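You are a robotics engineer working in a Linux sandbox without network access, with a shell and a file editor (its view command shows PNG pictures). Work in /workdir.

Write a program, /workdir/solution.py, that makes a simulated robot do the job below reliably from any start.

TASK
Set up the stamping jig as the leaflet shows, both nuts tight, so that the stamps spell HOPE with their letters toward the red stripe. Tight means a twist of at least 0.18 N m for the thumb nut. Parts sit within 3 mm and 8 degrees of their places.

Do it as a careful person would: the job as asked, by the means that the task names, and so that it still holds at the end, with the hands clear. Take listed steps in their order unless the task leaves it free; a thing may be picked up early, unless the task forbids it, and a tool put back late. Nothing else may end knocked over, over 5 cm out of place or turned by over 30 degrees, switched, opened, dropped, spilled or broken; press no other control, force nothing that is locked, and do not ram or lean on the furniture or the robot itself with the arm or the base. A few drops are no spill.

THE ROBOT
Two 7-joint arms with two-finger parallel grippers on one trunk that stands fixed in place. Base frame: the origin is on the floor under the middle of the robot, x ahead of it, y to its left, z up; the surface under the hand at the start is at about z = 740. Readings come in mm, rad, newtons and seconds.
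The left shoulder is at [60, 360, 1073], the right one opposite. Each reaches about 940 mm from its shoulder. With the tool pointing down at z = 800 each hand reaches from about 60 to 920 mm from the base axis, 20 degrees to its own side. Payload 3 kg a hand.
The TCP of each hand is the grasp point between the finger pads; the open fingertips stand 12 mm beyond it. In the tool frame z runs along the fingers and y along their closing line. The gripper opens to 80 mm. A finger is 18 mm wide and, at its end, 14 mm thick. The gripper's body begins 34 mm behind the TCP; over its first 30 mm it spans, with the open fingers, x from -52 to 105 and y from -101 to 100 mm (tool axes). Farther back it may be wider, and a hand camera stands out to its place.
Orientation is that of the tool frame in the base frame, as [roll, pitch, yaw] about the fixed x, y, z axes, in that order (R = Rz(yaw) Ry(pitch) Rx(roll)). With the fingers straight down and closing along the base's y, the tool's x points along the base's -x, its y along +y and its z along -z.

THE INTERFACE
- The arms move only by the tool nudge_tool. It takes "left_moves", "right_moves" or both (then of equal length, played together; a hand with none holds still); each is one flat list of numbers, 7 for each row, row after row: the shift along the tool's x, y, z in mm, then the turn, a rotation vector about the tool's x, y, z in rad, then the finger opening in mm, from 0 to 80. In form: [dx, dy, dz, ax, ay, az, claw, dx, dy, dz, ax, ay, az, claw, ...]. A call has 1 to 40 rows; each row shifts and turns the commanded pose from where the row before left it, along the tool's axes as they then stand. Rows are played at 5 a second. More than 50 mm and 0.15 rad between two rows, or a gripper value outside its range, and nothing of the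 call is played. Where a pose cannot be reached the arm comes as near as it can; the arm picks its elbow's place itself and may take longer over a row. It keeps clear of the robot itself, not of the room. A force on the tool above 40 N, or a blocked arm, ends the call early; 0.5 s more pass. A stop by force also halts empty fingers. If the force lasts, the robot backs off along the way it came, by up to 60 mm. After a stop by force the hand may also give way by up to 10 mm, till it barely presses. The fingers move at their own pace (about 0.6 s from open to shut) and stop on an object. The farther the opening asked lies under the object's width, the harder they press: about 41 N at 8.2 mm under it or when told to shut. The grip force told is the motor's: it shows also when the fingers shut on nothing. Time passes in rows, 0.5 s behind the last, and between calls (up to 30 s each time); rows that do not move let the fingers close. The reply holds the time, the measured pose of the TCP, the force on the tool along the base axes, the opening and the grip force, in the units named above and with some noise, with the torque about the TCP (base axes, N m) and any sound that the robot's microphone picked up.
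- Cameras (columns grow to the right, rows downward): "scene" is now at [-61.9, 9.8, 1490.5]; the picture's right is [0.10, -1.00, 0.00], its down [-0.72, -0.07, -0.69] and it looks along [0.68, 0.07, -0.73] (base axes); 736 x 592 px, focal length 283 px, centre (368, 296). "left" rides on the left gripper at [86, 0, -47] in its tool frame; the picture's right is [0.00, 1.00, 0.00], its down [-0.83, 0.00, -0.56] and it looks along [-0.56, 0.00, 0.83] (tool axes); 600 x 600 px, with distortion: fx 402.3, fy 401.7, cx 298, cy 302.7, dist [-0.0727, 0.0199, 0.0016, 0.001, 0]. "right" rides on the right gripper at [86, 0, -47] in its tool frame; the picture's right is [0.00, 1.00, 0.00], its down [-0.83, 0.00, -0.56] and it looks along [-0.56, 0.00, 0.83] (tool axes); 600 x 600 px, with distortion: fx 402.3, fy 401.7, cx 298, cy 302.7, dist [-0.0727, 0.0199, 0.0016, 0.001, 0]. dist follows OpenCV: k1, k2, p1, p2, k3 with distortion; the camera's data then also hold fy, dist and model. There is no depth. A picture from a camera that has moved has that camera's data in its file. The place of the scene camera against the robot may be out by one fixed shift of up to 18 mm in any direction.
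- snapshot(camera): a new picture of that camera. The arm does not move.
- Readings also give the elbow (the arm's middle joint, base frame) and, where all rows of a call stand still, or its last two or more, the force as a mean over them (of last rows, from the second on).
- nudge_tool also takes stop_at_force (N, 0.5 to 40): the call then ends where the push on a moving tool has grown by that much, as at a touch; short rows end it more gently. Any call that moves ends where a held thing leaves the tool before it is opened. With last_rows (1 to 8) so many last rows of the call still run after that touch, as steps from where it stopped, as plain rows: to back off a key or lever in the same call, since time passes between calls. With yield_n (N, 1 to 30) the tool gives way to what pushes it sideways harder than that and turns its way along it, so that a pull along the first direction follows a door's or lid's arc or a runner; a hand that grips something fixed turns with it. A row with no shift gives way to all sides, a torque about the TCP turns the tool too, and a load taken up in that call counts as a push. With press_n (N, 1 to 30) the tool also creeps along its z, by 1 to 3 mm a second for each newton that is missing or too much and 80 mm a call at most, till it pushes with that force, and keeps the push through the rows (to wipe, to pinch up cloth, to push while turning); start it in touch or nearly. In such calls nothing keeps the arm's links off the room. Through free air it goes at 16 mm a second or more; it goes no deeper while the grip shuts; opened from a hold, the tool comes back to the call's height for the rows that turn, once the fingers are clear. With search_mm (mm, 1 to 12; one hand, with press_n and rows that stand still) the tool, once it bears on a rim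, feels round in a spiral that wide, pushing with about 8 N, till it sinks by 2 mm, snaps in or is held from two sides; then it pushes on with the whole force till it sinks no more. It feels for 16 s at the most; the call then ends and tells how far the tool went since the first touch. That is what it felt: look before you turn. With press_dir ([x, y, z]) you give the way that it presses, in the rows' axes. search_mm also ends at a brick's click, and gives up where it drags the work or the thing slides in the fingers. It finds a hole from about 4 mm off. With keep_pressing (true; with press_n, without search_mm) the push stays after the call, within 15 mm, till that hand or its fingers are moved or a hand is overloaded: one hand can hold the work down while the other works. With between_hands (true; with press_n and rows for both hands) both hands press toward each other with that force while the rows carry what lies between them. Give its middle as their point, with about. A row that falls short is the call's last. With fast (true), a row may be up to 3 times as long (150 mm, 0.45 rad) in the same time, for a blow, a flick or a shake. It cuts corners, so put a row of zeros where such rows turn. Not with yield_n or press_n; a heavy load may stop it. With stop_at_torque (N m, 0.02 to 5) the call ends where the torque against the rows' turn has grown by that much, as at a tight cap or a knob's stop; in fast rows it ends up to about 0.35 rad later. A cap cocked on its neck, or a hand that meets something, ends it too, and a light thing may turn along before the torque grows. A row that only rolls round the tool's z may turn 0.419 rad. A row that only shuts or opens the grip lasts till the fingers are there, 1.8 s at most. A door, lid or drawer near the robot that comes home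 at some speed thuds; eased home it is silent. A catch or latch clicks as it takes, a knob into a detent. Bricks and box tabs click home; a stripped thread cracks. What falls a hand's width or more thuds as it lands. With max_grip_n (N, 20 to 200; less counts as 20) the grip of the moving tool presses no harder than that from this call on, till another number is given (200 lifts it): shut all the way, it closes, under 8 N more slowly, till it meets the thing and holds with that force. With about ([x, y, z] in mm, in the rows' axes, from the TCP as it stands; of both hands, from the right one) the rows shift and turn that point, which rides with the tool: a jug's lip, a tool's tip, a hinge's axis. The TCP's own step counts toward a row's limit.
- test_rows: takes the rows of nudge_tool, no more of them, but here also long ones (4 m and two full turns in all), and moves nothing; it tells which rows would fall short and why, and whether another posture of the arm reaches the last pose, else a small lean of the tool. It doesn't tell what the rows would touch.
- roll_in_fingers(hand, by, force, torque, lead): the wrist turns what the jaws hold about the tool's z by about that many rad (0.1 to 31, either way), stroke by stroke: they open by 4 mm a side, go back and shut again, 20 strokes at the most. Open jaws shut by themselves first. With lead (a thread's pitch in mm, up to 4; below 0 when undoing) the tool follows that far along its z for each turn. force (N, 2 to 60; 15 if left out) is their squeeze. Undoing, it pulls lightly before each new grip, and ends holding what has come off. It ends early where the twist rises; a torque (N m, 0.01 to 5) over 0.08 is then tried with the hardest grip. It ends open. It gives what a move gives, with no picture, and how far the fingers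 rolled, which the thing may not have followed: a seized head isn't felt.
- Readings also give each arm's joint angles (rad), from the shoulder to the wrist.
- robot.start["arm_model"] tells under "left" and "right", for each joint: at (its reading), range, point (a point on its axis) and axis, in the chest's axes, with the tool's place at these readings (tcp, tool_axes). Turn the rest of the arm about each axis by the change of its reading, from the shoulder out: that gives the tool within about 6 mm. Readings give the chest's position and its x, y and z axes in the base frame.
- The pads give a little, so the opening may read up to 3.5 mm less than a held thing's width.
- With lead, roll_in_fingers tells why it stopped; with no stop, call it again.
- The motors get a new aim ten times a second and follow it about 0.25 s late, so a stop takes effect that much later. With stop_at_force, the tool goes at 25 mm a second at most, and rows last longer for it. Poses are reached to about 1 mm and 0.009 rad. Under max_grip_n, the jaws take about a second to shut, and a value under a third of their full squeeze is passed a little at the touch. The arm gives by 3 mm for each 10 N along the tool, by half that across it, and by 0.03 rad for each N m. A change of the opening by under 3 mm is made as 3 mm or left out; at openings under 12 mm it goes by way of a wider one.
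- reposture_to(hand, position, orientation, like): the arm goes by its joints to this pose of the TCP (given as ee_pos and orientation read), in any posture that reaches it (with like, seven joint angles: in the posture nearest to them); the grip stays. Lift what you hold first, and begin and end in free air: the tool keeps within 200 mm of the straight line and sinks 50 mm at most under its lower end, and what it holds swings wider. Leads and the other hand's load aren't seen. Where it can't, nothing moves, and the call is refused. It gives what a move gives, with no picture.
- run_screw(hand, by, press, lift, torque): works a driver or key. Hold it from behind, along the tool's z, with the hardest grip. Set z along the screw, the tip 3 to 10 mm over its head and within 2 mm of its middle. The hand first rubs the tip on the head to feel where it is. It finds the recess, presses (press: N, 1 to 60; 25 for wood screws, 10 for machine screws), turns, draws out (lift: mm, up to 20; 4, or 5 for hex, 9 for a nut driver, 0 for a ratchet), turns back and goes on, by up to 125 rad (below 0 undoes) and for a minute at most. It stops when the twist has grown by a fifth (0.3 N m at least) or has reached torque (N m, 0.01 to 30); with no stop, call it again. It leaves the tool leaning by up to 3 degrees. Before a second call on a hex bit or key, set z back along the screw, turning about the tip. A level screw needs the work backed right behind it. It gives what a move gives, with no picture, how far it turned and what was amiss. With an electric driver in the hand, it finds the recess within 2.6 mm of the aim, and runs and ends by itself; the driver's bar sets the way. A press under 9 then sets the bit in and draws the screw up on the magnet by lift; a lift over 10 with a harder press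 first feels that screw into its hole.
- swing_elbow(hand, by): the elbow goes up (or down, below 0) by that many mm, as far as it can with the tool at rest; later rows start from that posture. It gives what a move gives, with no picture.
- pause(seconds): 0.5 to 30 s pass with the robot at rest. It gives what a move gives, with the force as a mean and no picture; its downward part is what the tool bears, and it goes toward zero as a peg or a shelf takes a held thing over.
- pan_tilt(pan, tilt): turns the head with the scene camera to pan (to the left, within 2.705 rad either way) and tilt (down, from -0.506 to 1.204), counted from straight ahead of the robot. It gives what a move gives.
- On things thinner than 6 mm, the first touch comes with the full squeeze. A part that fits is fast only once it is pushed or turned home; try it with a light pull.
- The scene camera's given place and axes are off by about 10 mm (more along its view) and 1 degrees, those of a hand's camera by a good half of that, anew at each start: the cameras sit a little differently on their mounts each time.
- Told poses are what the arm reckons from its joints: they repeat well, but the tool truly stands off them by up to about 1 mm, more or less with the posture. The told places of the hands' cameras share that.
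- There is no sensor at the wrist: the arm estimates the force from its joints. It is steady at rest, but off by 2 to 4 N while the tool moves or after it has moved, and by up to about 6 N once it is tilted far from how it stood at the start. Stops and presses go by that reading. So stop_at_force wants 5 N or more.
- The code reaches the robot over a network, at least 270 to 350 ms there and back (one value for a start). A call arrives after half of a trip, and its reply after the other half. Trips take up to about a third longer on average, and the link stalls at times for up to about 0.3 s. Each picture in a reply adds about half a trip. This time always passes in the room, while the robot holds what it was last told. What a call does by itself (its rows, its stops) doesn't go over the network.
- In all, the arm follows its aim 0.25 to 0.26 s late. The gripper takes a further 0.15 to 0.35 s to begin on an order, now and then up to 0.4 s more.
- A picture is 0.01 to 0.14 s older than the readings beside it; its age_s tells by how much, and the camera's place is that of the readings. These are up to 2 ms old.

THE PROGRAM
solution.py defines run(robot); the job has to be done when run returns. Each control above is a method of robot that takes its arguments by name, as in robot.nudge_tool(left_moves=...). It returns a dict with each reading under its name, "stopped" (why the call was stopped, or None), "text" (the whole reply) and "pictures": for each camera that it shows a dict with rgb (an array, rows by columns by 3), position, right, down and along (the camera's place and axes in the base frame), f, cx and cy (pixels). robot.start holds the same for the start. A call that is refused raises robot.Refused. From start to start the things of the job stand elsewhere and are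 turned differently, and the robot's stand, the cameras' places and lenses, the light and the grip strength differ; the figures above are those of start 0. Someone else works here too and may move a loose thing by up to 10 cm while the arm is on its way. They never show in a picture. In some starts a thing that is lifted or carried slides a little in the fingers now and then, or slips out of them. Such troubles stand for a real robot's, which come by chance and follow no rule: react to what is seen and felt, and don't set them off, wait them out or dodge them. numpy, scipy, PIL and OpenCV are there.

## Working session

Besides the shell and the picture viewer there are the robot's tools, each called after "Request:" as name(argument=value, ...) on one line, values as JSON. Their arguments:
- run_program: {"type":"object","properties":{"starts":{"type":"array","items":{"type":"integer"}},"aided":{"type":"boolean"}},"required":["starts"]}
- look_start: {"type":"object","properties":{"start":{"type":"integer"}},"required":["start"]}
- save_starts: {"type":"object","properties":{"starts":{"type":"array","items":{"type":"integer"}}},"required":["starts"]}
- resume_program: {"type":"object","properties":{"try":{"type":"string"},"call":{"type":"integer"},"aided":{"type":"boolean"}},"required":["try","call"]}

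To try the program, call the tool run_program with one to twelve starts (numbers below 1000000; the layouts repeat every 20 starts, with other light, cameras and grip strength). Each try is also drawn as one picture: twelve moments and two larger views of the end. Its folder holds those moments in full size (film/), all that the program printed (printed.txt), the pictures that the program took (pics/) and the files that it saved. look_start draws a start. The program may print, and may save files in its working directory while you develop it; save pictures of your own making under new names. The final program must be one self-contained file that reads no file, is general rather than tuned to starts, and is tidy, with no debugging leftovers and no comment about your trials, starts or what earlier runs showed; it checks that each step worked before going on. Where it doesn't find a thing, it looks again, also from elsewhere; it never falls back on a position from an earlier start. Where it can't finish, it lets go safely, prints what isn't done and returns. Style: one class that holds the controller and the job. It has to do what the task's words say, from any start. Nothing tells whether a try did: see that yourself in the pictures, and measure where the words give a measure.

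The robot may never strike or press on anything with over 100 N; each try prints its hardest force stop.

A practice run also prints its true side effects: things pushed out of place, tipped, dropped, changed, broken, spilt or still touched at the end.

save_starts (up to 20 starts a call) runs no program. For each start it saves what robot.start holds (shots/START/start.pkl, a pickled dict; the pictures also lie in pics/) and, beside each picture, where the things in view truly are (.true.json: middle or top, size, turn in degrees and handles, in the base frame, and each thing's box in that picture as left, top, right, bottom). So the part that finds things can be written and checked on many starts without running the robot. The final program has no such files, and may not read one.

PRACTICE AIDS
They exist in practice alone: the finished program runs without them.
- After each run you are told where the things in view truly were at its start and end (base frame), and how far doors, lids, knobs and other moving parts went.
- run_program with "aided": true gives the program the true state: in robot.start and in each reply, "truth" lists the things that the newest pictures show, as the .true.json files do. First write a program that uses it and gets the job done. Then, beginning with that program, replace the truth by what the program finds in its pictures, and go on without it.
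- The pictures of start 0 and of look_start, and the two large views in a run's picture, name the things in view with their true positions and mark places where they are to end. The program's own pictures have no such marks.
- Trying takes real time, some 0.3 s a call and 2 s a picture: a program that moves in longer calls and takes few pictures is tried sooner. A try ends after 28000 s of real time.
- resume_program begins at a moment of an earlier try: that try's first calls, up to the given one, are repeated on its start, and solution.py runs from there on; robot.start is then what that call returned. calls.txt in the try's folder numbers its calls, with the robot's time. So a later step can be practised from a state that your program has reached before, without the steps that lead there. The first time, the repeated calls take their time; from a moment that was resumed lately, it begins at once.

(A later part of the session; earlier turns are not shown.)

Request:
run_program(starts=[142,143,144,145,146,147,148,150,151,153,154,156])

```text
start 142: the program ran to its end; ended at 858 s after 288 calls; force stops 0; side effects: none; picture: runs/059_start142/film.png
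truly, at the start (base frame, mm): brass name plate middle [612.0, 290.0, 760.0], turned -90.0 degrees; stamp guide middle [682.0, 290.0, 759.0], turned -90.0 degrees; blue letter stamp middle [702.0, -105.0, 785.0], turned -90.0 degrees; yellow letter stamp middle [702.0, -25.0, 785.0], turned -90.0 degrees; green letter stamp middle [702.0, -145.0, 785.0], turned -90.0 degrees; orange letter stamp middle [702.0, -65.0, 785.0], turned -90.0 degrees; thumb nut middle [627.0, -64.0, 756.0], turned -116.0 degrees; thumb nut middle [569.0, -41.0, 756.0], turned -123.0 degrees; stamping jig middle [637.0, 100.0, 777.0], turned -90.0 degrees; brown job board middle [667.0, 100.0, 755.0], turned -90.0 degrees; pendant box middle [522.0, -510.0, 749.0], turned -86.0 degrees; wax tin middle [612.0, -510.0, 748.0], turned -90.0 degrees; stamping jig leaflet middle [919.0, 198.0, 873.0], turned -97.0 degrees; teal mailer left inner wall middle [432.0, -536.0, 741.0], turned to -0.0 degrees (shut 90.0, open 0.0); teal mailer left wall top middle [432.0, -565.0, 741.0], turned to -0.0 degrees (shut 90.0, open 0.0)
truly, at the end (base frame, mm): brass name plate middle [637.0, 100.0, 778.0], turned -90.0 degrees; stamp guide middle [637.0, 100.0, 788.0], turned -90.0 degrees; blue letter stamp middle [637.0, 130.0, 814.0], turned -89.0 degrees; yellow letter stamp middle [637.0, 110.0, 814.0], turned -90.0 degrees; green letter stamp middle [638.0, 90.0, 814.0], turned -90.0 degrees; orange letter stamp middle [638.0, 70.0, 814.0], turned -90.0 degrees; thumb nut middle [637.0, 160.0, 805.0], turned -56.0 degrees; thumb nut middle [637.0, 40.0, 805.0], turned -130.0 degrees; teal mailer left inner wall middle [432.0, -536.0, 741.0], turned to -0.0 degrees (shut 90.0, open 0.0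); teal mailer left wall top middle [432.0, -565.0, 741.0], turned to -0.0 degrees (shut 90.0, open 0.0); teal mailer left outer wall middle [432.0, -595.0, 741.0], turned to -0.0 degrees (shut 90.0, open 0.0); teal mailer left front ear middle [356.0, -603.0, 741.0], turned to -0.0 degrees (shut 90.0, open 0.0); pendant box middle [522.0, -510.0, 749.0], turned -86.0 degrees; teal mailer left back ear middle [509.0, -603.0, 741.0], turned to 0.0 degrees (shut 90.0, open 0.0); wax tin middle [612.0, -510.0, 748.0], turned -90.0 degrees; teal mailer middle [432.0, -710.0, 741.0], turned -90.0 degrees
truly, parts that move: teal mailer left inner wall turns from 90 (shut) to 0 (open) degrees: -0 at the start, -0 to -0 on the way, -0 at the end; teal mailer left wall top turns from 90 (shut) to 0 (open) degrees: -0 at the start, -0 to -0 on the way, -0 at the end; teal mailer left outer wall turns from 90 (shut) to 0 (open) degrees: -0 at the start, -0 to -0 on the way, -0 at the end; teal mailer left front ear turns from 90 (shut) to 0 (open) degrees: -0 at the start, -0 to -0 on the way, -0 at the end; teal mailer left back ear turns from 90 (shut) to 0 (open) degrees: 0 at the start, 0 to 0 on the way, 0 at the end
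The jig is set up and spells HOPE.

start 143: the program ran to its end; ended at 841 s after 272 calls; force stops 0; side effects: none; picture: runs/059_start143/film.png
truly, at the start (base frame, mm): brass name plate middle [612.0, 240.0, 760.0], turned -90.0 degrees; stamp guide middle [682.0, 240.0, 759.0], turned -90.0 degrees; blue letter stamp middle [702.0, -155.0, 785.0], turned -90.0 degrees; yellow letter stamp middle [702.0, -75.0, 785.0], turned -90.0 degrees; green letter stamp middle [702.0, -195.0, 785.0], turned -90.0 degrees; orange letter stamp middle [702.0, -115.0, 785.0], turned -90.0 degrees; thumb nut middle [560.0, 175.0, 756.0], turned -107.0 degrees; thumb nut middle [595.0, -137.0, 756.0], turned -144.0 degrees; stamping jig middle [637.0, 50.0, 777.0], turned -90.0 degrees; brown job board middle [667.0, 50.0, 755.0], turned -90.0 degrees
truly, at the end (base frame, mm): brass name plate middle [636.0, 50.0, 778.0], turned -90.0 degrees; stamp guide middle [635.0, 51.0, 788.0], turned -90.0 degrees; blue letter stamp middle [636.0, 81.0, 814.0], turned -90.0 degrees; yellow letter stamp middle [635.0, 61.0, 814.0], turned -90.0 degrees; green letter stamp middle [635.0, 41.0, 814.0], turned -90.0 degrees; orange letter stamp middle [635.0, 21.0, 814.0], turned -90.0 degrees; thumb nut middle [635.0, 110.0, 805.0], turned -116.0 degrees; thumb nut middle [635.0, -10.0, 805.0], turned -119.0 degrees; teal mailer left inner wall middle [432.0, -586.0, 741.0], turned to -0.0 degrees (shut 90.0, open 0.0); teal mailer left wall top middle [432.0, -615.0, 741.0], turned to -0.0 degrees (shut 90.0, open 0.0); pendant box middle [522.0, -560.0, 749.0], turned -86.0 degrees; teal mailer left outer wall middle [432.0, -645.0, 741.0], turned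 to -0.0 degrees (shut 90.0, open 0.0); teal mailer left front ear middle [356.0, -653.0, 741.0], turned to -0.0 degrees (shut 90.0, open 0.0); teal mailer left back ear middle [509.0, -653.0, 741.0], turned to 0.0 degrees (shut 90.0, open 0.0); wax tin middle [612.0, -560.0, 748.0], turned -90.0 degrees; teal mailer left lid wing middle [587.0, -664.0, 741.0], turned to 0.0 degrees (shut 90.0, open 0.0)
truly, parts that move: teal mailer left inner wall turns from 90 (shut) to 0 (open) degrees: -0 at the start, -0 to -0 on the way, -0 at the end; teal mailer left wall top turns from 90 (shut) to 0 (open) degrees: -0 at the start, -0 to -0 on the way, -0 at the end; teal mailer left outer wall turns from 90 (shut) to 0 (open) degrees: -0 at the start, -0 to -0 on the way, -0 at the end; teal mailer left front ear turns from 90 (shut) to 0 (open) degrees: -0 at the start, -0 to -0 on the way, -0 at the end; teal mailer left back ear turns from 90 (shut) to 0 (open) degrees: 0 at the start, 0 to 0 on the way, 0 at the end; teal mailer left lid wing turns from 90 (shut) to 0 (open) degrees: 0 at the start, 0 to 0 on the way, 0 at the end
The jig is set up and spells HOPE.

start 144: the program ran to its end; ended at 1587 s after 456 calls; force stops 0; side effects: none; picture: runs/059_start144/film.png
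truly, at the start (base frame, mm): brass name plate middle [612.0, 240.0, 760.0], turned -90.0 degrees; stamp guide middle [682.0, 240.0, 759.0], turned -90.0 degrees; blue letter stamp middle [702.0, -155.0, 785.0], turned -90.0 degrees; yellow letter stamp middle [702.0, -75.0, 785.0], turned -90.0 degrees; green letter stamp middle [702.0, -195.0, 785.0], turned -90.0 degrees; orange letter stamp middle [702.0, -115.0, 785.0], turned -90.0 degrees; thumb nut middle [785.0, -104.0, 751.0], turned 70.0 degrees; thumb nut middle [786.0, -218.0, 749.0], turned -69.0 degrees; stamping jig middle [637.0, 50.0, 777.0], turned -90.0 degrees; brown job board middle [667.0, 50.0, 755.0], turned -90.0 degrees; stamping jig leaflet middle [942.0, -3.0, 873.0], turned -83.0 degrees; pendant box middle [522.0, -560.0, 749.0], turned -86.0 degrees; wax tin middle [612.0, -560.0, 748.0], turned -90.0 degrees
truly, at the end (base frame, mm): brass name plate middle [636.0, 49.0, 778.0], turned -90.0 degrees; stamp guide middle [636.0, 49.0, 788.0], turned -90.0 degrees; blue letter stamp middle [636.0, 79.0, 814.0], turned -90.0 degrees; yellow letter stamp middle [636.0, 59.0, 814.0], turned -90.0 degrees; green letter stamp middle [636.0, 39.0, 814.0], turned -90.0 degrees; orange letter stamp middle [636.0, 19.0, 814.0], turned -90.0 degrees; thumb nut middle [636.0, 110.0, 805.0], turned -14.0 degrees; thumb nut middle [635.0, -10.0, 805.0], turned 86.0 degrees; teal mailer left inner wall middle [432.0, -586.0, 741.0], turned to -0.0 degrees (shut 90.0, open 0.0); teal mailer left wall top middle [432.0, -615.0, 741.0], turned to -0.0 degrees (shut 90.0, open 0.0); pendant box middle [522.0, -560.0, 749.0], turned -86.0 degrees; teal mailer left outer wall middle [432.0, -645.0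, 741.0], turned to -0.0 degrees (shut 90.0, open 0.0); teal mailer left front ear middle [355.0, -653.0, 741.0], turned to -0.0 degrees (shut 90.0, open 0.0); teal mailer left back ear middle [509.0, -653.0, 741.0], turned to 0.0 degrees (shut 90.0, open 0.0); wax tin middle [612.0, -560.0, 748.0], turned -90.0 degrees; teal mailer left lid wing middle [587.0, -664.0, 741.0], turned to 0.0 degrees (shut 90.0, open 0.0)
truly, parts that move: teal mailer left inner wall turns from 90 (shut) to 0 (open) degrees: -0 at the start, -0 to -0 on the way, -0 at the end; teal mailer left wall top turns from 90 (shut) to 0 (open) degrees: -0 at the start, -0 to -0 on the way, -0 at the end; teal mailer left outer wall turns from 90 (shut) to 0 (open) degrees: -0 at the start, -0 to -0 on the way, -0 at the end; teal mailer left front ear turns from 90 (shut) to 0 (open) degrees: -0 at the start, -0 to -0 on the way, -0 at the end; teal mailer left back ear turns from 90 (shut) to 0 (open) degrees: 0 at the start, 0 to 0 on the way, 0 at the end; teal mailer left lid wing turns from 90 (shut) to 0 (open) degrees: 0 at the start, 0 to 0 on the way, 0 at the end
the plate slipped out of the fingers
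the nut slipped out of the fingers
The jig is set up and spells HOPE.

start 145: the program ran to its end; ended at 996 s after 312 calls; force stops 0; side effects: none; picture: runs/059_start145/film.png
truly, at the start (base frame, mm): brass name plate middle [612.0, 290.0, 760.0], turned -90.0 degrees; stamp guide middle [682.0, 290.0, 759.0], turned -90.0 degrees; blue letter stamp middle [702.0, -105.0, 785.0], turned -90.0 degrees; yellow letter stamp middle [702.0, -25.0, 785.0], turned -90.0 degrees; green letter stamp middle [702.0, -145.0, 785.0], turned -90.0 degrees; orange letter stamp middle [702.0, -65.0, 785.0], turned -90.0 degrees; thumb nut middle [743.0, -173.0, 756.0], turned -131.0 degrees; thumb nut middle [621.0, -146.0, 756.0], turned -132.0 degrees; stamping jig middle [637.0, 100.0, 777.0], turned -90.0 degrees; brown job board middle [667.0, 100.0, 755.0], turned -90.0 degrees; wax tin middle [612.0, -510.0, 748.0], turned -90.0 degrees; pendant box middle [522.0, -510.0, 749.0], turned -86.0 degrees
truly, at the end (base frame, mm): brass name plate middle [637.0, 99.0, 778.0], turned -90.0 degrees; stamp guide middle [637.0, 100.0, 788.0], turned -90.0 degrees; blue letter stamp middle [637.0, 130.0, 814.0], turned -90.0 degrees; yellow letter stamp middle [637.0, 110.0, 814.0], turned -90.0 degrees; green letter stamp middle [637.0, 90.0, 814.0], turned -90.0 degrees; orange letter stamp middle [637.0, 70.0, 814.0], turned -90.0 degrees; thumb nut middle [637.0, 40.0, 805.0], turned -46.0 degrees; thumb nut middle [636.0, 160.0, 805.0], turned -121.0 degrees; teal mailer left inner wall middle [432.0, -536.0, 741.0], turned to -0.0 degrees (shut 90.0, open 0.0); teal mailer left wall top middle [432.0, -565.0, 741.0], turned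 to -0.0 degrees (shut 90.0, open 0.0); teal mailer left outer wall middle [432.0, -595.0, 741.0], turned to -0.0 degrees (shut 90.0, open 0.0); pendant box middle [522.0, -510.0, 749.0], turned -86.0 degrees; teal mailer left front ear middle [355.0, -603.0, 741.0], turned to -0.0 degrees (shut 90.0, open 0.0); teal mailer left back ear middle [509.0, -603.0, 741.0], turned to 0.0 degrees (shut 90.0, open 0.0); wax tin middle [612.0, -510.0, 748.0], turned -90.0 degrees; teal mailer middle [432.0, -710.0, 741.0], turned -90.0 degrees
truly, parts that move: teal mailer left inner wall turns from 90 (shut) to 0 (open) degrees: -0 at the start, -0 to -0 on the way, -0 at the end; teal mailer left wall top turns from 90 (shut) to 0 (open) degrees: -0 at the start, -0 to -0 on the way, -0 at the end; teal mailer left outer wall turns from 90 (shut) to 0 (open) degrees: -0 at the start, -0 to -0 on the way, -0 at the end; teal mailer left front ear turns from 90 (shut) to 0 (open) degrees: -0 at the start, -0 to -0 on the way, -0 at the end; teal mailer left back ear turns from 90 (shut) to 0 (open) degrees: 0 at the start, 0 to 0 on the way, 0 at the end
the guide is not where it was
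the stamp slipped out of the fingers
The jig is set up and spells HOPE.

start 146: the program ran to its end; ended at 1109 s after 329 calls; force stops 0; side effects: none; picture: runs/059_start146/film.png
truly, at the start (base frame, mm): brass name plate middle [612.0, 240.0, 760.0], turned -90.0 degrees; stamp guide middle [682.0, 240.0, 759.0], turned -90.0 degrees; blue letter stamp middle [702.0, -155.0, 785.0], turned -90.0 degrees; yellow letter stamp middle [702.0, -75.0, 785.0], turned -90.0 degrees; green letter stamp middle [702.0, -195.0, 785.0], turned -90.0 degrees; orange letter stamp middle [702.0, -115.0, 785.0], turned -90.0 degrees; thumb nut middle [569.0, 133.0, 756.0], turned -175.0 degrees; thumb nut middle [642.0, -224.0, 756.0], turned -127.0 degrees; pendant box middle [522.0, -560.0, 749.0], turned -86.0 degrees; wax tin middle [612.0, -560.0, 748.0], turned -90.0 degrees; stamping jig middle [637.0, 50.0, 777.0], turned -90.0 degrees; stamping jig leaflet middle [912.0, 170.0, 873.0], turned -84.0 degrees; brown job board middle [667.0, 50.0, 755.0], turned -90.0 degrees; teal mailer left inner wall middle [432.0, -586.0, 741.0], turned to -0.0 degrees (shut 90.0, open 0.0); teal mailer left wall top middle [432.0, -615.0, 741.0], turned to -0.0 degrees (shut 90.0, open 0.0)
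truly, at the end (base frame, mm): brass name plate middle [636.0, 50.0, 778.0], turned -90.0 degrees; stamp guide middle [636.0, 50.0, 788.0], turned -90.0 degrees; blue letter stamp middle [636.0, 80.0, 814.0], turned -90.0 degrees; yellow letter stamp middle [636.0, 60.0, 814.0], turned -90.0 degrees; green letter stamp middle [636.0, 40.0, 814.0], turned -90.0 degrees; orange letter stamp middle [636.0, 20.0, 814.0], turned -90.0 degrees; thumb nut middle [636.0, -10.0, 805.0], turned -121.0 degrees; thumb nut middle [636.0, 110.0, 805.0], turned -122.0 degrees; teal mailer left inner wall middle [432.0, -586.0, 741.0], turned to -0.0 degrees (shut 90.0, open 0.0); teal mailer left wall top middle [432.0, -615.0, 741.0], turned to -0.0 degrees (shut 90.0, open 0.0); pendant box middle [522.0, -560.0, 749.0], turned -86.0 degrees; teal mailer left outer wall middle [432.0, -645.0, 741.0], turned to -0.0 degrees (shut 90.0, open 0.0); teal mailer left front ear middle [356.0, -653.0, 741.0], turned to -0.0 degrees (shut 90.0, open 0.0); teal mailer left back ear middle [509.0, -653.0, 741.0], turned to 0.0 degrees (shut 90.0, open 0.0); wax tin middle [612.0, -560.0, 748.0], turned -90.0 degrees; teal mailer left lid wing middle [587.0, -664.0, 741.0], turned to 0.0 degrees (shut 90.0, open 0.0)
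truly, parts that move: teal mailer left inner wall turns from 90 (shut) to 0 (open) degrees: -0 at the start, -0 to -0 on the way, -0 at the end; teal mailer left wall top turns from 90 (shut) to 0 (open) degrees: -0 at the start, -0 to -0 on the way, -0 at the end; teal mailer left outer wall turns from 90 (shut) to 0 (open) degrees: -0 at the start, -0 to -0 on the way, -0 at the end; teal mailer left front ear turns from 90 (shut) to 0 (open) degrees: -0 at the start, -0 to -0 on the way, -0 at the end; teal mailer left back ear turns from 90 (shut) to 0 (open) degrees: 0 at the start, 0 to 0 on the way, 0 at the end; teal mailer left lid wing turns from 90 (shut) to 0 (open) degrees: 0 at the start, 0 to 0 on the way, 0 at the end
The jig is set up and spells HOPE.

start 147: the program ran to its end; ended at 886 s after 287 calls; force stops 0; side effects: none; picture: runs/059_start147/film.png
truly, at the start (base frame, mm): brass name plate middle [562.0, 240.0, 760.0], turned -90.0 degrees; stamp guide middle [632.0, 240.0, 759.0], turned -90.0 degrees; blue letter stamp middle [652.0, -155.0, 785.0], turned -90.0 degrees; yellow letter stamp middle [652.0, -75.0, 785.0], turned -90.0 degrees; green letter stamp middle [652.0, -195.0, 785.0], turned -90.0 degrees; orange letter stamp middle [652.0, -115.0, 785.0], turned -90.0 degrees; thumb nut middle [528.0, -107.0, 756.0], turned 142.0 degrees; thumb nut middle [611.0, -189.0, 756.0], turned -32.0 degrees; stamping jig middle [587.0, 50.0, 777.0], turned -90.0 degrees; brown job board middle [617.0, 50.0, 755.0], turned -90.0 degrees; stamping jig leaflet middle [880.0, 119.0, 873.0], turned -81.0 degrees; pendant box middle [472.0, -560.0, 749.0], turned -86.0 degrees; wax tin middle [562.0,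 -560.0, 748.0], turned -90.0 degrees
truly, at the end (base frame, mm): brass name plate middle [587.0, 49.0, 778.0], turned -89.0 degrees; stamp guide middle [586.0, 49.0, 788.0], turned -90.0 degrees; blue letter stamp middle [586.0, 79.0, 814.0], turned -90.0 degrees; yellow letter stamp middle [586.0, 59.0, 814.0], turned -90.0 degrees; green letter stamp middle [586.0, 39.0, 814.0], turned -90.0 degrees; orange letter stamp middle [586.0, 20.0, 814.0], turned -89.0 degrees; thumb nut middle [587.0, -10.0, 805.0], turned 127.0 degrees; thumb nut middle [586.0, 110.0, 805.0], turned -157.0 degrees; pendant box middle [472.0, -560.0, 749.0], turned -86.0 degrees; teal mailer left inner wall middle [382.0, -586.0, 741.0], turned to -0.0 degrees (shut 90.0, open 0.0); teal mailer left wall top middle [382.0, -615.0, 741.0], turned to -0.0 degrees (shut 90.0, open 0.0); teal mailer left outer wall middle [382.0, -645.0, 741.0], turned to -0.0 degrees (shut 90.0, open 0.0); teal mailer left back ear middle [459.0, -653.0, 741.0], turned to 0.0 degrees (shut 90.0, open 0.0); wax tin middle [562.0, -560.0, 748.0], turned -90.0 degrees; teal mailer left front ear middle [305.0, -653.0, 741.0], turned to -0.0 degrees (shut 90.0, open 0.0); teal mailer left lid wing middle [537.0, -664.0, 741.0], turned to 0.0 degrees (shut 90.0, open 0.0)
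truly, parts that move: teal mailer left inner wall turns from 90 (shut) to 0 (open) degrees: -0 at the start, -0 to -0 on the way, -0 at the end; teal mailer left wall top turns from 90 (shut) to 0 (open) degrees: -0 at the start, -0 to -0 on the way, -0 at the end; teal mailer left outer wall turns from 90 (shut) to 0 (open) degrees: -0 at the start, -0 to -0 on the way, -0 at the end; teal mailer left back ear turns from 90 (shut) to 0 (open) degrees: 0 at the start, 0 to 0 on the way, 0 at the end; teal mailer left front ear turns from 90 (shut) to 0 (open) degrees: -0 at the start, -0 to -0 on the way, -0 at the end; teal mailer left lid wing turns from 90 (shut) to 0 (open) degrees: 0 at the start, 0 to 0 on the way, 0 at the end
the guide is not where it was
The jig is set up and spells HOPE.

start 148: the program ran to its end; ended at 1541 s after 360 calls; force stops 0; side effects: none; picture: runs/059_start148/film.png
truly, at the start (base frame, mm): brass name plate middle [712.0, 240.0, 760.0], turned -90.0 degrees; stamp guide middle [782.0, 240.0, 759.0], turned -90.0 degrees; blue letter stamp middle [802.0, -155.0, 785.0], turned -90.0 degrees; yellow letter stamp middle [802.0, -75.0, 785.0], turned -90.0 degrees; green letter stamp middle [802.0, -195.0, 785.0], turned -90.0 degrees; orange letter stamp middle [802.0, -115.0, 785.0], turned -90.0 degrees; thumb nut middle [887.0, -140.0, 749.0], turned -21.0 degrees; thumb nut middle [665.0, 16.0, 756.0], turned -23.0 degrees; stamping jig middle [737.0, 50.0, 777.0], turned -90.0 degrees
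truly, at the end (base frame, mm): stamp guide middle [735.0, 50.0, 788.0], turned -89.0 degrees; blue letter stamp middle [735.0, 80.0, 814.0], turned -89.0 degrees; yellow letter stamp middle [734.0, 60.0, 814.0], turned -90.0 degrees; green letter stamp middle [735.0, 40.0, 814.0], turned -89.0 degrees; orange letter stamp middle [735.0, 20.0, 814.0], turned -90.0 degrees; thumb nut middle [734.0, 111.0, 805.0], turned -147.0 degrees; thumb nut middle [735.0, -9.0, 805.0], turned -74.0 degrees; teal mailer left inner wall middle [532.0, -586.0, 741.0], turned to -0.0 degrees (shut 90.0, open 0.0); teal mailer left front ear middle [455.0, -653.0, 741.0], turned to -0.0 degrees (shut 90.0, open 0.0); teal mailer left wall top middle [532.0, -615.0, 741.0], turned to -0.0 degrees (shut 90.0, open 0.0); teal mailer left outer wall middle [532.0, -645.0, 741.0], turned to -0.0 degrees (shut 90.0, open 0.0); pendant box middle [622.0, -560.0, 749.0], turned -86.0 degrees; teal mailer left back ear middle [609.0, -653.0, 741.0], turned to 0.0 degrees (shut 90.0, open 0.0); teal mailer front wall middle [454.0, -760.0, 741.0], turned to 0.0 degrees (shut 90.0, open 0.0); teal mailer middle [532.0, -760.0, 741.0], turned -90.0 degrees; wax tin middle [712.0, -560.0, 748.0], turned -90.0 degrees
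truly, parts that move: teal mailer left inner wall turns from 90 (shut) to 0 (open) degrees: -0 at the start, -0 to -0 on the way, -0 at the end; teal mailer left front ear turns from 90 (shut) to 0 (open) degrees: -0 at the start, -0 to -0 on the way, -0 at the end; teal mailer left wall top turns from 90 (shut) to 0 (open) degrees: -0 at the start, -0 to -0 on the way, -0 at the end; teal mailer left outer wall turns from 90 (shut) to 0 (open) degrees: -0 at the start, -0 to -0 on the way, -0 at the end; teal mailer left back ear turns from 90 (shut) to 0 (open) degrees: 0 at the start, 0 to 0 on the way, 0 at the end; teal mailer front wall turns from 90 (shut) to 0 (open) degrees: 0 at the start, 0 to 0 on the way, 0 at the end
The jig is set up and spells HOPE.

start 150: the program ran to its end; ended at 968 s after 311 calls; force stops 0; side effects: none; picture: runs/059_start150/film.png
truly, at the start (base frame, mm): brass name plate middle [662.0, 240.0, 760.0], turned -90.0 degrees; stamp guide middle [732.0, 240.0, 759.0], turned -90.0 degrees; blue letter stamp middle [752.0, -155.0, 785.0], turned -90.0 degrees; yellow letter stamp middle [752.0, -75.0, 785.0], turned -90.0 degrees; green letter stamp middle [752.0, -195.0, 785.0], turned -90.0 degrees; orange letter stamp middle [752.0, -115.0, 785.0], turned -90.0 degrees; thumb nut middle [837.0, -146.0, 749.0], turned 67.0 degrees; thumb nut middle [619.0, -23.0, 756.0], turned 146.0 degrees; stamping jig middle [687.0, 50.0, 777.0], turned -90.0 degrees; brown job board middle [717.0, 50.0, 755.0], turned -90.0 degrees; pendant box middle [572.0, -560.0, 749.0], turned -86.0 degrees
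truly, at the end (base frame, mm): brass name plate middle [688.0, 50.0, 778.0], turned -90.0 degrees; stamp guide middle [688.0, 50.0, 788.0], turned -90.0 degrees; blue letter stamp middle [687.0, 81.0, 814.0], turned -90.0 degrees; yellow letter stamp middle [688.0, 61.0, 814.0], turned -90.0 degrees; green letter stamp middle [688.0, 40.0, 814.0], turned -90.0 degrees; orange letter stamp middle [688.0, 21.0, 814.0], turned -90.0 degrees; thumb nut middle [687.0, 110.0, 805.0], turned -57.0 degrees; thumb nut middle [687.0, -10.0, 805.0], turned 172.0 degrees; teal mailer left inner wall middle [482.0, -586.0, 741.0], turned to -0.0 degrees (shut 90.0, open 0.0); teal mailer left wall top middle [482.0, -615.0, 741.0], turned to -0.0 degrees (shut 90.0, open 0.0); teal mailer left front ear middle [406.0, -653.0, 741.0], turned to -0.0 degrees (shut 90.0, open 0.0); teal mailer left outer wall middle [482.0, -645.0, 741.0], turned to -0.0 degrees (shut 90.0, open 0.0); pendant box middle [572.0, -560.0, 749.0], turned -86.0 degrees; teal mailer left back ear middle [559.0, -653.0, 741.0], turned to 0.0 degrees (shut 90.0, open 0.0); teal mailer front wall middle [405.0, -760.0, 741.0], turned to 0.0 degrees (shut 90.0, open 0.0); wax tin middle [662.0, -560.0, 748.0], turned -90.0 degrees
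truly, parts that move: teal mailer left inner wall turns from 90 (shut) to 0 (open) degrees: -0 at the start, -0 to -0 on the way, -0 at the end; teal mailer left wall top turns from 90 (shut) to 0 (open) degrees: -0 at the start, -0 to -0 on the way, -0 at the end; teal mailer left front ear turns from 90 (shut) to 0 (open) degrees: -0 at the start, -0 to -0 on the way, -0 at the end; teal mailer left outer wall turns from 90 (shut) to 0 (open) degrees: -0 at the start, -0 to -0 on the way, -0 at the end; teal mailer left back ear turns from 90 (shut) to 0 (open) degrees: 0 at the start, 0 to 0 on the way, 0 at the end; teal mailer front wall turns from 90 (shut) to 0 (open) degrees: 0 at the start, 0 to 0 on the way, 0 at the end
The jig is set up and spells HOPE.

start 151: the program ran to its end; ended at 985 s after 316 calls; force stops 0; side effects: none; picture: runs/059_start151/film.png
truly, at the start (base frame, mm): brass name plate middle [712.0, 290.0, 760.0], turned -90.0 degrees; stamp guide middle [782.0, 290.0, 759.0], turned -90.0 degrees; blue letter stamp middle [802.0, -105.0, 785.0], turned -90.0 degrees; yellow letter stamp middle [802.0, -25.0, 785.0], turned -90.0 degrees; green letter stamp middle [802.0, -145.0, 785.0], turned -90.0 degrees; orange letter stamp middle [802.0, -65.0, 785.0], turned -90.0 degrees; thumb nut middle [738.0, -179.0, 756.0], turned 70.0 degrees; thumb nut middle [706.0, -36.0, 756.0], turned 124.0 degrees; pendant box middle [622.0, -510.0, 749.0], turned -86.0 degrees; wax tin middle [712.0, -510.0, 748.0], turned -90.0 degrees; stamping jig middle [737.0, 100.0, 777.0], turned -90.0 degrees; teal mailer left inner wall middle [532.0, -536.0, 741.0], turned to -0.0 degrees (shut 90.0, open 0.0); brown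 job board middle [767.0, 100.0, 755.0], turned -90.0 degrees
truly, at the end (base frame, mm): stamp guide middle [734.0, 101.0, 788.0], turned -89.0 degrees; blue letter stamp middle [734.0, 131.0, 814.0], turned -89.0 degrees; yellow letter stamp middle [734.0, 111.0, 814.0], turned -90.0 degrees; green letter stamp middle [734.0, 91.0, 814.0], turned -89.0 degrees; orange letter stamp middle [734.0, 71.0, 814.0], turned -89.0 degrees; thumb nut middle [734.0, 160.0, 805.0], turned 60.0 degrees; thumb nut middle [735.0, 40.0, 805.0], turned 169.0 degrees; teal mailer left front ear middle [456.0, -603.0, 741.0], turned to -0.0 degrees (shut 90.0, open 0.0); teal mailer left inner wall middle [532.0, -536.0, 741.0], turned to -0.0 degrees (shut 90.0, open 0.0); teal mailer left wall top middle [532.0, -565.0, 741.0], turned to -0.0 degrees (shut 90.0, open 0.0); teal mailer left outer wall middle [532.0, -595.0, 741.0], turned to -0.0 degrees (shut 90.0, open 0.0); teal mailer front wall middle [455.0, -710.0, 741.0], turned to 0.0 degrees (shut 90.0, open 0.0); pendant box middle [622.0, -510.0, 749.0], turned -86.0 degrees; teal mailer left back ear middle [609.0, -603.0, 741.0], turned to 0.0 degrees (shut 90.0, open 0.0); teal mailer middle [532.0, -710.0, 741.0], turned -90.0 degrees; teal mailer back wall middle [610.0, -710.0, 741.0], turned to -0.0 degrees (shut 90.0, open 0.0)
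truly, parts that move: teal mailer left inner wall turns from 90 (shut) to 0 (open) degrees: -0 at the start, -0 to -0 on the way, -0 at the end; teal mailer left front ear turns from 90 (shut) to 0 (open) degrees: -0 at the start, -0 to -0 on the way, -0 at the end; teal mailer left wall top turns from 90 (shut) to 0 (open) degrees: -0 at the start, -0 to -0 on the way, -0 at the end; teal mailer left outer wall turns from 90 (shut) to 0 (open) degrees: -0 at the start, -0 to -0 on the way, -0 at the end; teal mailer front wall turns from 90 (shut) to 0 (open) degrees: 0 at the start, 0 to 0 on the way, 0 at the end; teal mailer left back ear turns from 90 (shut) to 0 (open) degrees: 0 at the start, 0 to 0 on the way, 0 at the end; teal mailer left lid wing turns from 90 (shut) to 0 (open) degrees: 0 at the start, 0 to 0 on the way, 0 at the end; teal mailer back wall turns from 90 (shut) to 0 (open) degrees: -0 at the start, -0 to -0 on the way, -0 at the end
The jig is set up and spells HOPE.

start 153: the program ran to its end; ended at 875 s after 291 calls; force stops 0; side effects: none; picture: runs/059_start153/film.png
truly, at the start (base frame, mm): brass name plate middle [662.0, 240.0, 760.0], turned -90.0 degrees; stamp guide middle [596.0, 188.0, 757.0], turned 71.0 degrees; blue letter stamp middle [752.0, -155.0, 785.0], turned -90.0 degrees; yellow letter stamp middle [752.0, -75.0, 785.0], turned -90.0 degrees; green letter stamp middle [752.0, -195.0, 785.0], turned -90.0 degrees; orange letter stamp middle [752.0, -115.0, 785.0], turned -90.0 degrees; thumb nut middle [710.0, -197.0, 756.0], turned 95.0 degrees; thumb nut middle [608.0, -181.0, 756.0], turned -17.0 degrees; stamping jig middle [687.0, 50.0, 777.0], turned -90.0 degrees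; brown job board middle [717.0, 50.0, 755.0], turned -90.0 degrees; pendant box middle [572.0, -560.0, 749.0], turned -86.0 degrees
truly, at the end (base frame, mm): stamp guide middle [688.0, 50.0, 788.0], turned 91.0 degrees; blue letter stamp middle [687.0, 80.0, 814.0], turned -89.0 degrees; yellow letter stamp middle [688.0, 60.0, 814.0], turned -89.0 degrees; green letter stamp middle [688.0, 40.0, 814.0], turned -89.0 degrees; orange letter stamp middle [688.0, 20.0, 814.0], turned -89.0 degrees; thumb nut middle [686.0, 110.0, 805.0], turned 6.0 degrees; thumb nut middle [688.0, -10.0, 805.0], turned -139.0 degrees; teal mailer left inner wall middle [482.0, -586.0, 741.0], turned to -0.0 degrees (shut 90.0, open 0.0); teal mailer left wall top middle [482.0, -615.0, 741.0], turned to -0.0 degrees (shut 90.0, open 0.0); teal mailer left front ear middle [406.0, -653.0, 741.0], turned to -0.0 degrees (shut 90.0, open 0.0); teal mailer left outer wall middle [482.0, -645.0, 741.0], turned to -0.0 degrees (shut 90.0, open 0.0); pendant box middle [572.0, -560.0, 749.0], turned -86.0 degrees; teal mailer left back ear middle [559.0, -653.0, 741.0], turned to 0.0 degrees (shut 90.0, open 0.0); teal mailer front wall middle [405.0, -760.0, 741.0], turned to 0.0 degrees (shut 90.0, open 0.0); wax tin middle [662.0, -560.0, 748.0], turned -90.0 degrees; teal mailer middle [482.0, -760.0, 741.0], turned -90.0 degrees
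truly, parts that move: teal mailer left inner wall turns from 90 (shut) to 0 (open) degrees: -0 at the start, -0 to -0 on the way, -0 at the end; teal mailer left wall top turns from 90 (shut) to 0 (open) degrees: -0 at the start, -0 to -0 on the way, -0 at the end; teal mailer left front ear turns from 90 (shut) to 0 (open) degrees: -0 at the start, -0 to -0 on the way, -0 at the end; teal mailer left outer wall turns from 90 (shut) to 0 (open) degrees: -0 at the start, -0 to -0 on the way, -0 at the end; teal mailer left back ear turns from 90 (shut) to 0 (open) degrees: 0 at the start, 0 to 0 on the way, 0 at the end; teal mailer front wall turns from 90 (shut) to 0 (open) degrees: 0 at the start, 0 to 0 on the way, 0 at the end
The jig is set up and spells HOPE.

start 154: the program ran to its end; ended at 1092 s after 332 calls; force stops 0; side effects: none; picture: runs/059_start154/film.png
truly, at the start (base frame, mm): brass name plate middle [562.0, 290.0, 760.0], turned -90.0 degrees; stamp guide middle [632.0, 290.0, 759.0], turned -90.0 degrees; blue letter stamp middle [652.0, -105.0, 785.0], turned -90.0 degrees; yellow letter stamp middle [652.0, -25.0, 785.0], turned -90.0 degrees; green letter stamp middle [652.0, -145.0, 785.0], turned -90.0 degrees; orange letter stamp middle [652.0, -65.0, 785.0], turned -90.0 degrees; thumb nut middle [584.0, -95.0, 756.0], turned -94.0 degrees; thumb nut middle [537.0, -190.0, 749.0], turned -38.0 degrees; stamping jig middle [587.0, 100.0, 777.0], turned -90.0 degrees; brown job board middle [617.0, 100.0, 755.0], turned -90.0 degrees; stamping jig leaflet middle [903.0, 91.0, 873.0], turned -94.0 degrees; pendant box middle [472.0, -510.0, 749.0], turned -86.0 degrees; wax tin middle [562.0, -510.0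, 748.0], turned -90.0 degrees
truly, at the end (base frame, mm): brass name plate middle [588.0, 99.0, 778.0], turned -90.0 degrees; stamp guide middle [588.0, 100.0, 788.0], turned -90.0 degrees; blue letter stamp middle [588.0, 130.0, 814.0], turned -89.0 degrees; yellow letter stamp middle [588.0, 110.0, 814.0], turned -90.0 degrees; green letter stamp middle [588.0, 90.0, 814.0], turned -89.0 degrees; orange letter stamp middle [588.0, 70.0, 814.0], turned -90.0 degrees; thumb nut middle [588.0, 40.0, 805.0], turned -22.0 degrees; thumb nut middle [588.0, 160.0, 805.0], turned -12.0 degrees; teal mailer left inner wall middle [382.0, -536.0, 741.0], turned to -0.0 degrees (shut 90.0, open 0.0); pendant box middle [472.0, -510.0, 749.0], turned -86.0 degrees; teal mailer left wall top middle [382.0, -565.0, 741.0], turned to -0.0 degrees (shut 90.0, open 0.0); teal mailer left outer wall middle [382.0, -595.0, 741.0], turned to -0.0 degrees (shut 90.0, open 0.0); teal mailer left back ear middle [459.0, -603.0, 741.0], turned to 0.0 degrees (shut 90.0, open 0.0); teal mailer left front ear middle [306.0, -603.0, 741.0], turned to -0.0 degrees (shut 90.0, open 0.0); wax tin middle [562.0, -510.0, 748.0], turned -90.0 degrees; teal mailer left lid wing middle [537.0, -614.0, 741.0], turned to 0.0 degrees (shut 90.0, open 0.0)
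truly, parts that move: teal mailer left inner wall turns from 90 (shut) to 0 (open) degrees: -0 at the start, -0 to -0 on the way, -0 at the end; teal mailer left wall top turns from 90 (shut) to 0 (open) degrees: -0 at the start, -0 to -0 on the way, -0 at the end; teal mailer left outer wall turns from 90 (shut) to 0 (open) degrees: -0 at the start, -0 to -0 on the way, -0 at the end; teal mailer left back ear turns from 90 (shut) to 0 (open) degrees: 0 at the start, 0 to 0 on the way, 0 at the end; teal mailer left front ear turns from 90 (shut) to 0 (open) degrees: -0 at the start, -0 to -0 on the way, -0 at the end; teal mailer left lid wing turns from 90 (shut) to 0 (open) degrees: 0 at the start, 0 to 0 on the way, 0 at the end
the nut slipped out of the fingers
The jig is set up and spells HOPE.

start 156: the program ran to its end; ended at 1104 s after 376 calls; force stops 0; side effects: none; picture: runs/059_start156/film.png
truly, at the start (base frame, mm): brass name plate middle [562.0, 290.0, 760.0], turned -90.0 degrees; stamp guide middle [631.0, 275.0, 759.0], turned 97.0 degrees; blue letter stamp middle [652.0, -105.0, 785.0], turned -90.0 degrees; yellow letter stamp middle [652.0, -25.0, 785.0], turned -90.0 degrees; green letter stamp middle [652.0, -145.0, 785.0], turned -90.0 degrees; orange letter stamp middle [652.0, -65.0, 785.0], turned -90.0 degrees; thumb nut middle [697.0, -53.0, 756.0], turned -145.0 degrees; thumb nut middle [498.0, -105.0, 750.0], turned -105.0 degrees; stamping jig middle [587.0, 100.0, 777.0], turned -90.0 degrees; brown job board middle [617.0, 100.0, 755.0], turned -90.0 degrees; wax tin middle [562.0, -510.0, 748.0], turned -90.0 degrees; pendant box middle [472.0, -510.0, 749.0], turned -86.0 degrees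; stamping jig leaflet middle [880.0, 171.0, 873.0], turned -92.0 degrees; teal mailer left inner wall middle [382.0, -536.0, 741.0], turned to -0.0 degrees (shut 90.0, open 0.0)
truly, at the end (base frame, mm): brass name plate middle [585.0, 100.0, 778.0], turned -90.0 degrees; stamp guide middle [585.0, 101.0, 788.0], turned 91.0 degrees; blue letter stamp middle [585.0, 131.0, 814.0], turned -90.0 degrees; yellow letter stamp middle [585.0, 111.0, 814.0], turned -89.0 degrees; green letter stamp middle [585.0, 91.0, 814.0], turned -90.0 degrees; orange letter stamp middle [585.0, 71.0, 814.0], turned -90.0 degrees; thumb nut middle [586.0, 40.0, 805.0], turned -64.0 degrees; thumb nut middle [585.0, 160.0, 805.0], turned -156.0 degrees; teal mailer left inner wall middle [382.0, -536.0, 741.0], turned to -0.0 degrees (shut 90.0, open 0.0); pendant box middle [472.0, -510.0, 749.0], turned -86.0 degrees; teal mailer left wall top middle [382.0, -565.0, 741.0], turned to -0.0 degrees (shut 90.0, open 0.0); teal mailer left outer wall middle [382.0, -595.0, 741.0], turned to -0.0 degrees (shut 90.0, open 0.0); teal mailer left back ear middle [459.0, -603.0, 741.0], turned to 0.0 degrees (shut 90.0, open 0.0); teal mailer left front ear middle [306.0, -603.0, 741.0], turned to -0.0 degrees (shut 90.0, open 0.0); wax tin middle [562.0, -510.0, 748.0], turned -90.0 degrees; teal mailer left lid wing middle [537.0, -614.0, 741.0], turned to 0.0 degrees (shut 90.0, open 0.0)
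truly, parts that move: teal mailer left inner wall turns from 90 (shut) to 0 (open) degrees: -0 at the start, -0 to -0 on the way, -0 at the end; teal mailer left wall top turns from 90 (shut) to 0 (open) degrees: -0 at the start, -0 to -0 on the way, -0 at the end; teal mailer left outer wall turns from 90 (shut) to 0 (open) degrees: -0 at the start, -0 to -0 on the way, -0 at the end; teal mailer left back ear turns from 90 (shut) to 0 (open) degrees: 0 at the start, 0 to 0 on the way, 0 at the end; teal mailer left front ear turns from 90 (shut) to 0 (open) degrees: -0 at the start, -0 to -0 on the way, -0 at the end; teal mailer left lid wing turns from 90 (shut) to 0 (open) degrees: 0 at the start, 0 to 0 on the way, 0 at the end
the guide is not where it was
The jig is set up and spells HOPE.
```

```bash
cd /workdir && cp solution.py keep/solution059.py && rm -rf keep/src059 && cp -r src keep/src059 && python - <<'E'
import glob, cv2, numpy as np
ims=[]
for s in (142,143,144,145,146,147,148,150,151,153,154,156):
    f=sorted(glob.glob(f'runs/059_start{s}/pics/*_right.png'))[-1]
    im=cv2.imread(f)[::-1,::-1][130:520,80:520].copy()
    cv2.putText(im,str(s),(5,25),0,0.8,(255,255,255),2); ims.append(im)
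cv2.imwrite('v/end059.png',np.vstack([np.hstack(ims[i:i+4]) for i in (0,4,8)]))
E
ls -t v | head -0; ls runs | head -8; ls runs/001*/pics | head -30
```

```text
002_start1
003_start1
004_start1
005_start1
006_start1
007_start1
008_start0
008_start11ls: cannot access 'runs/001*/pics': No such file or directory
```

View /workdir/v/end059.png

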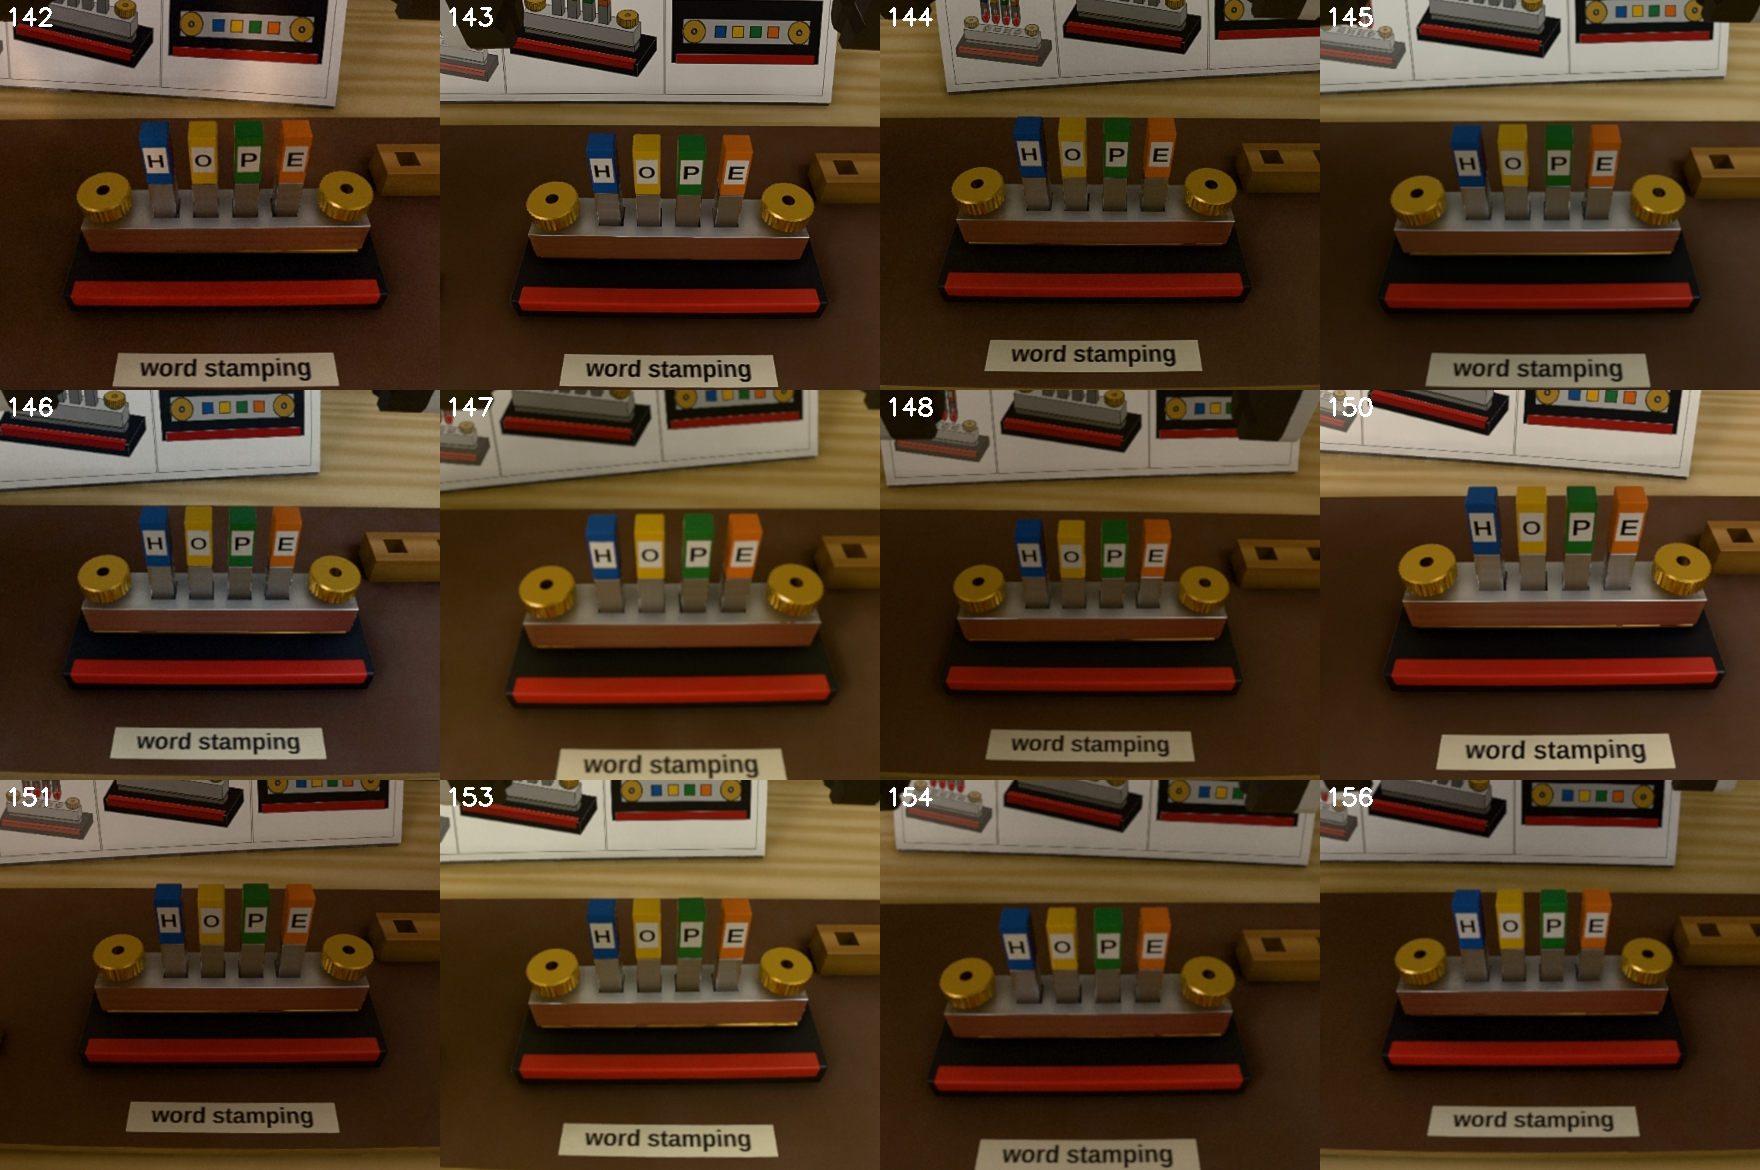

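```bash
cd /workdir && cmp solution.py runs/059_start156/solution.py && echo "same as last tested"; grep -n -E "open\(|pickle|truth|print\(|^class |^import|^from" solution.py
```

```text
same as last tested
8:from itertools import combinations, product
9:from types import SimpleNamespace
11:import cv2
12:import numpy as np
13:from scipy.ndimage import gaussian_filter1d, maximum_filter
14:from scipy.spatial.transform import Rotation
689:class StampingJob:
1579:            print(why)
1596:        print("Not done: " + ", ".join(names) if names else f"The jig is set up and spells {WORD}.")
```

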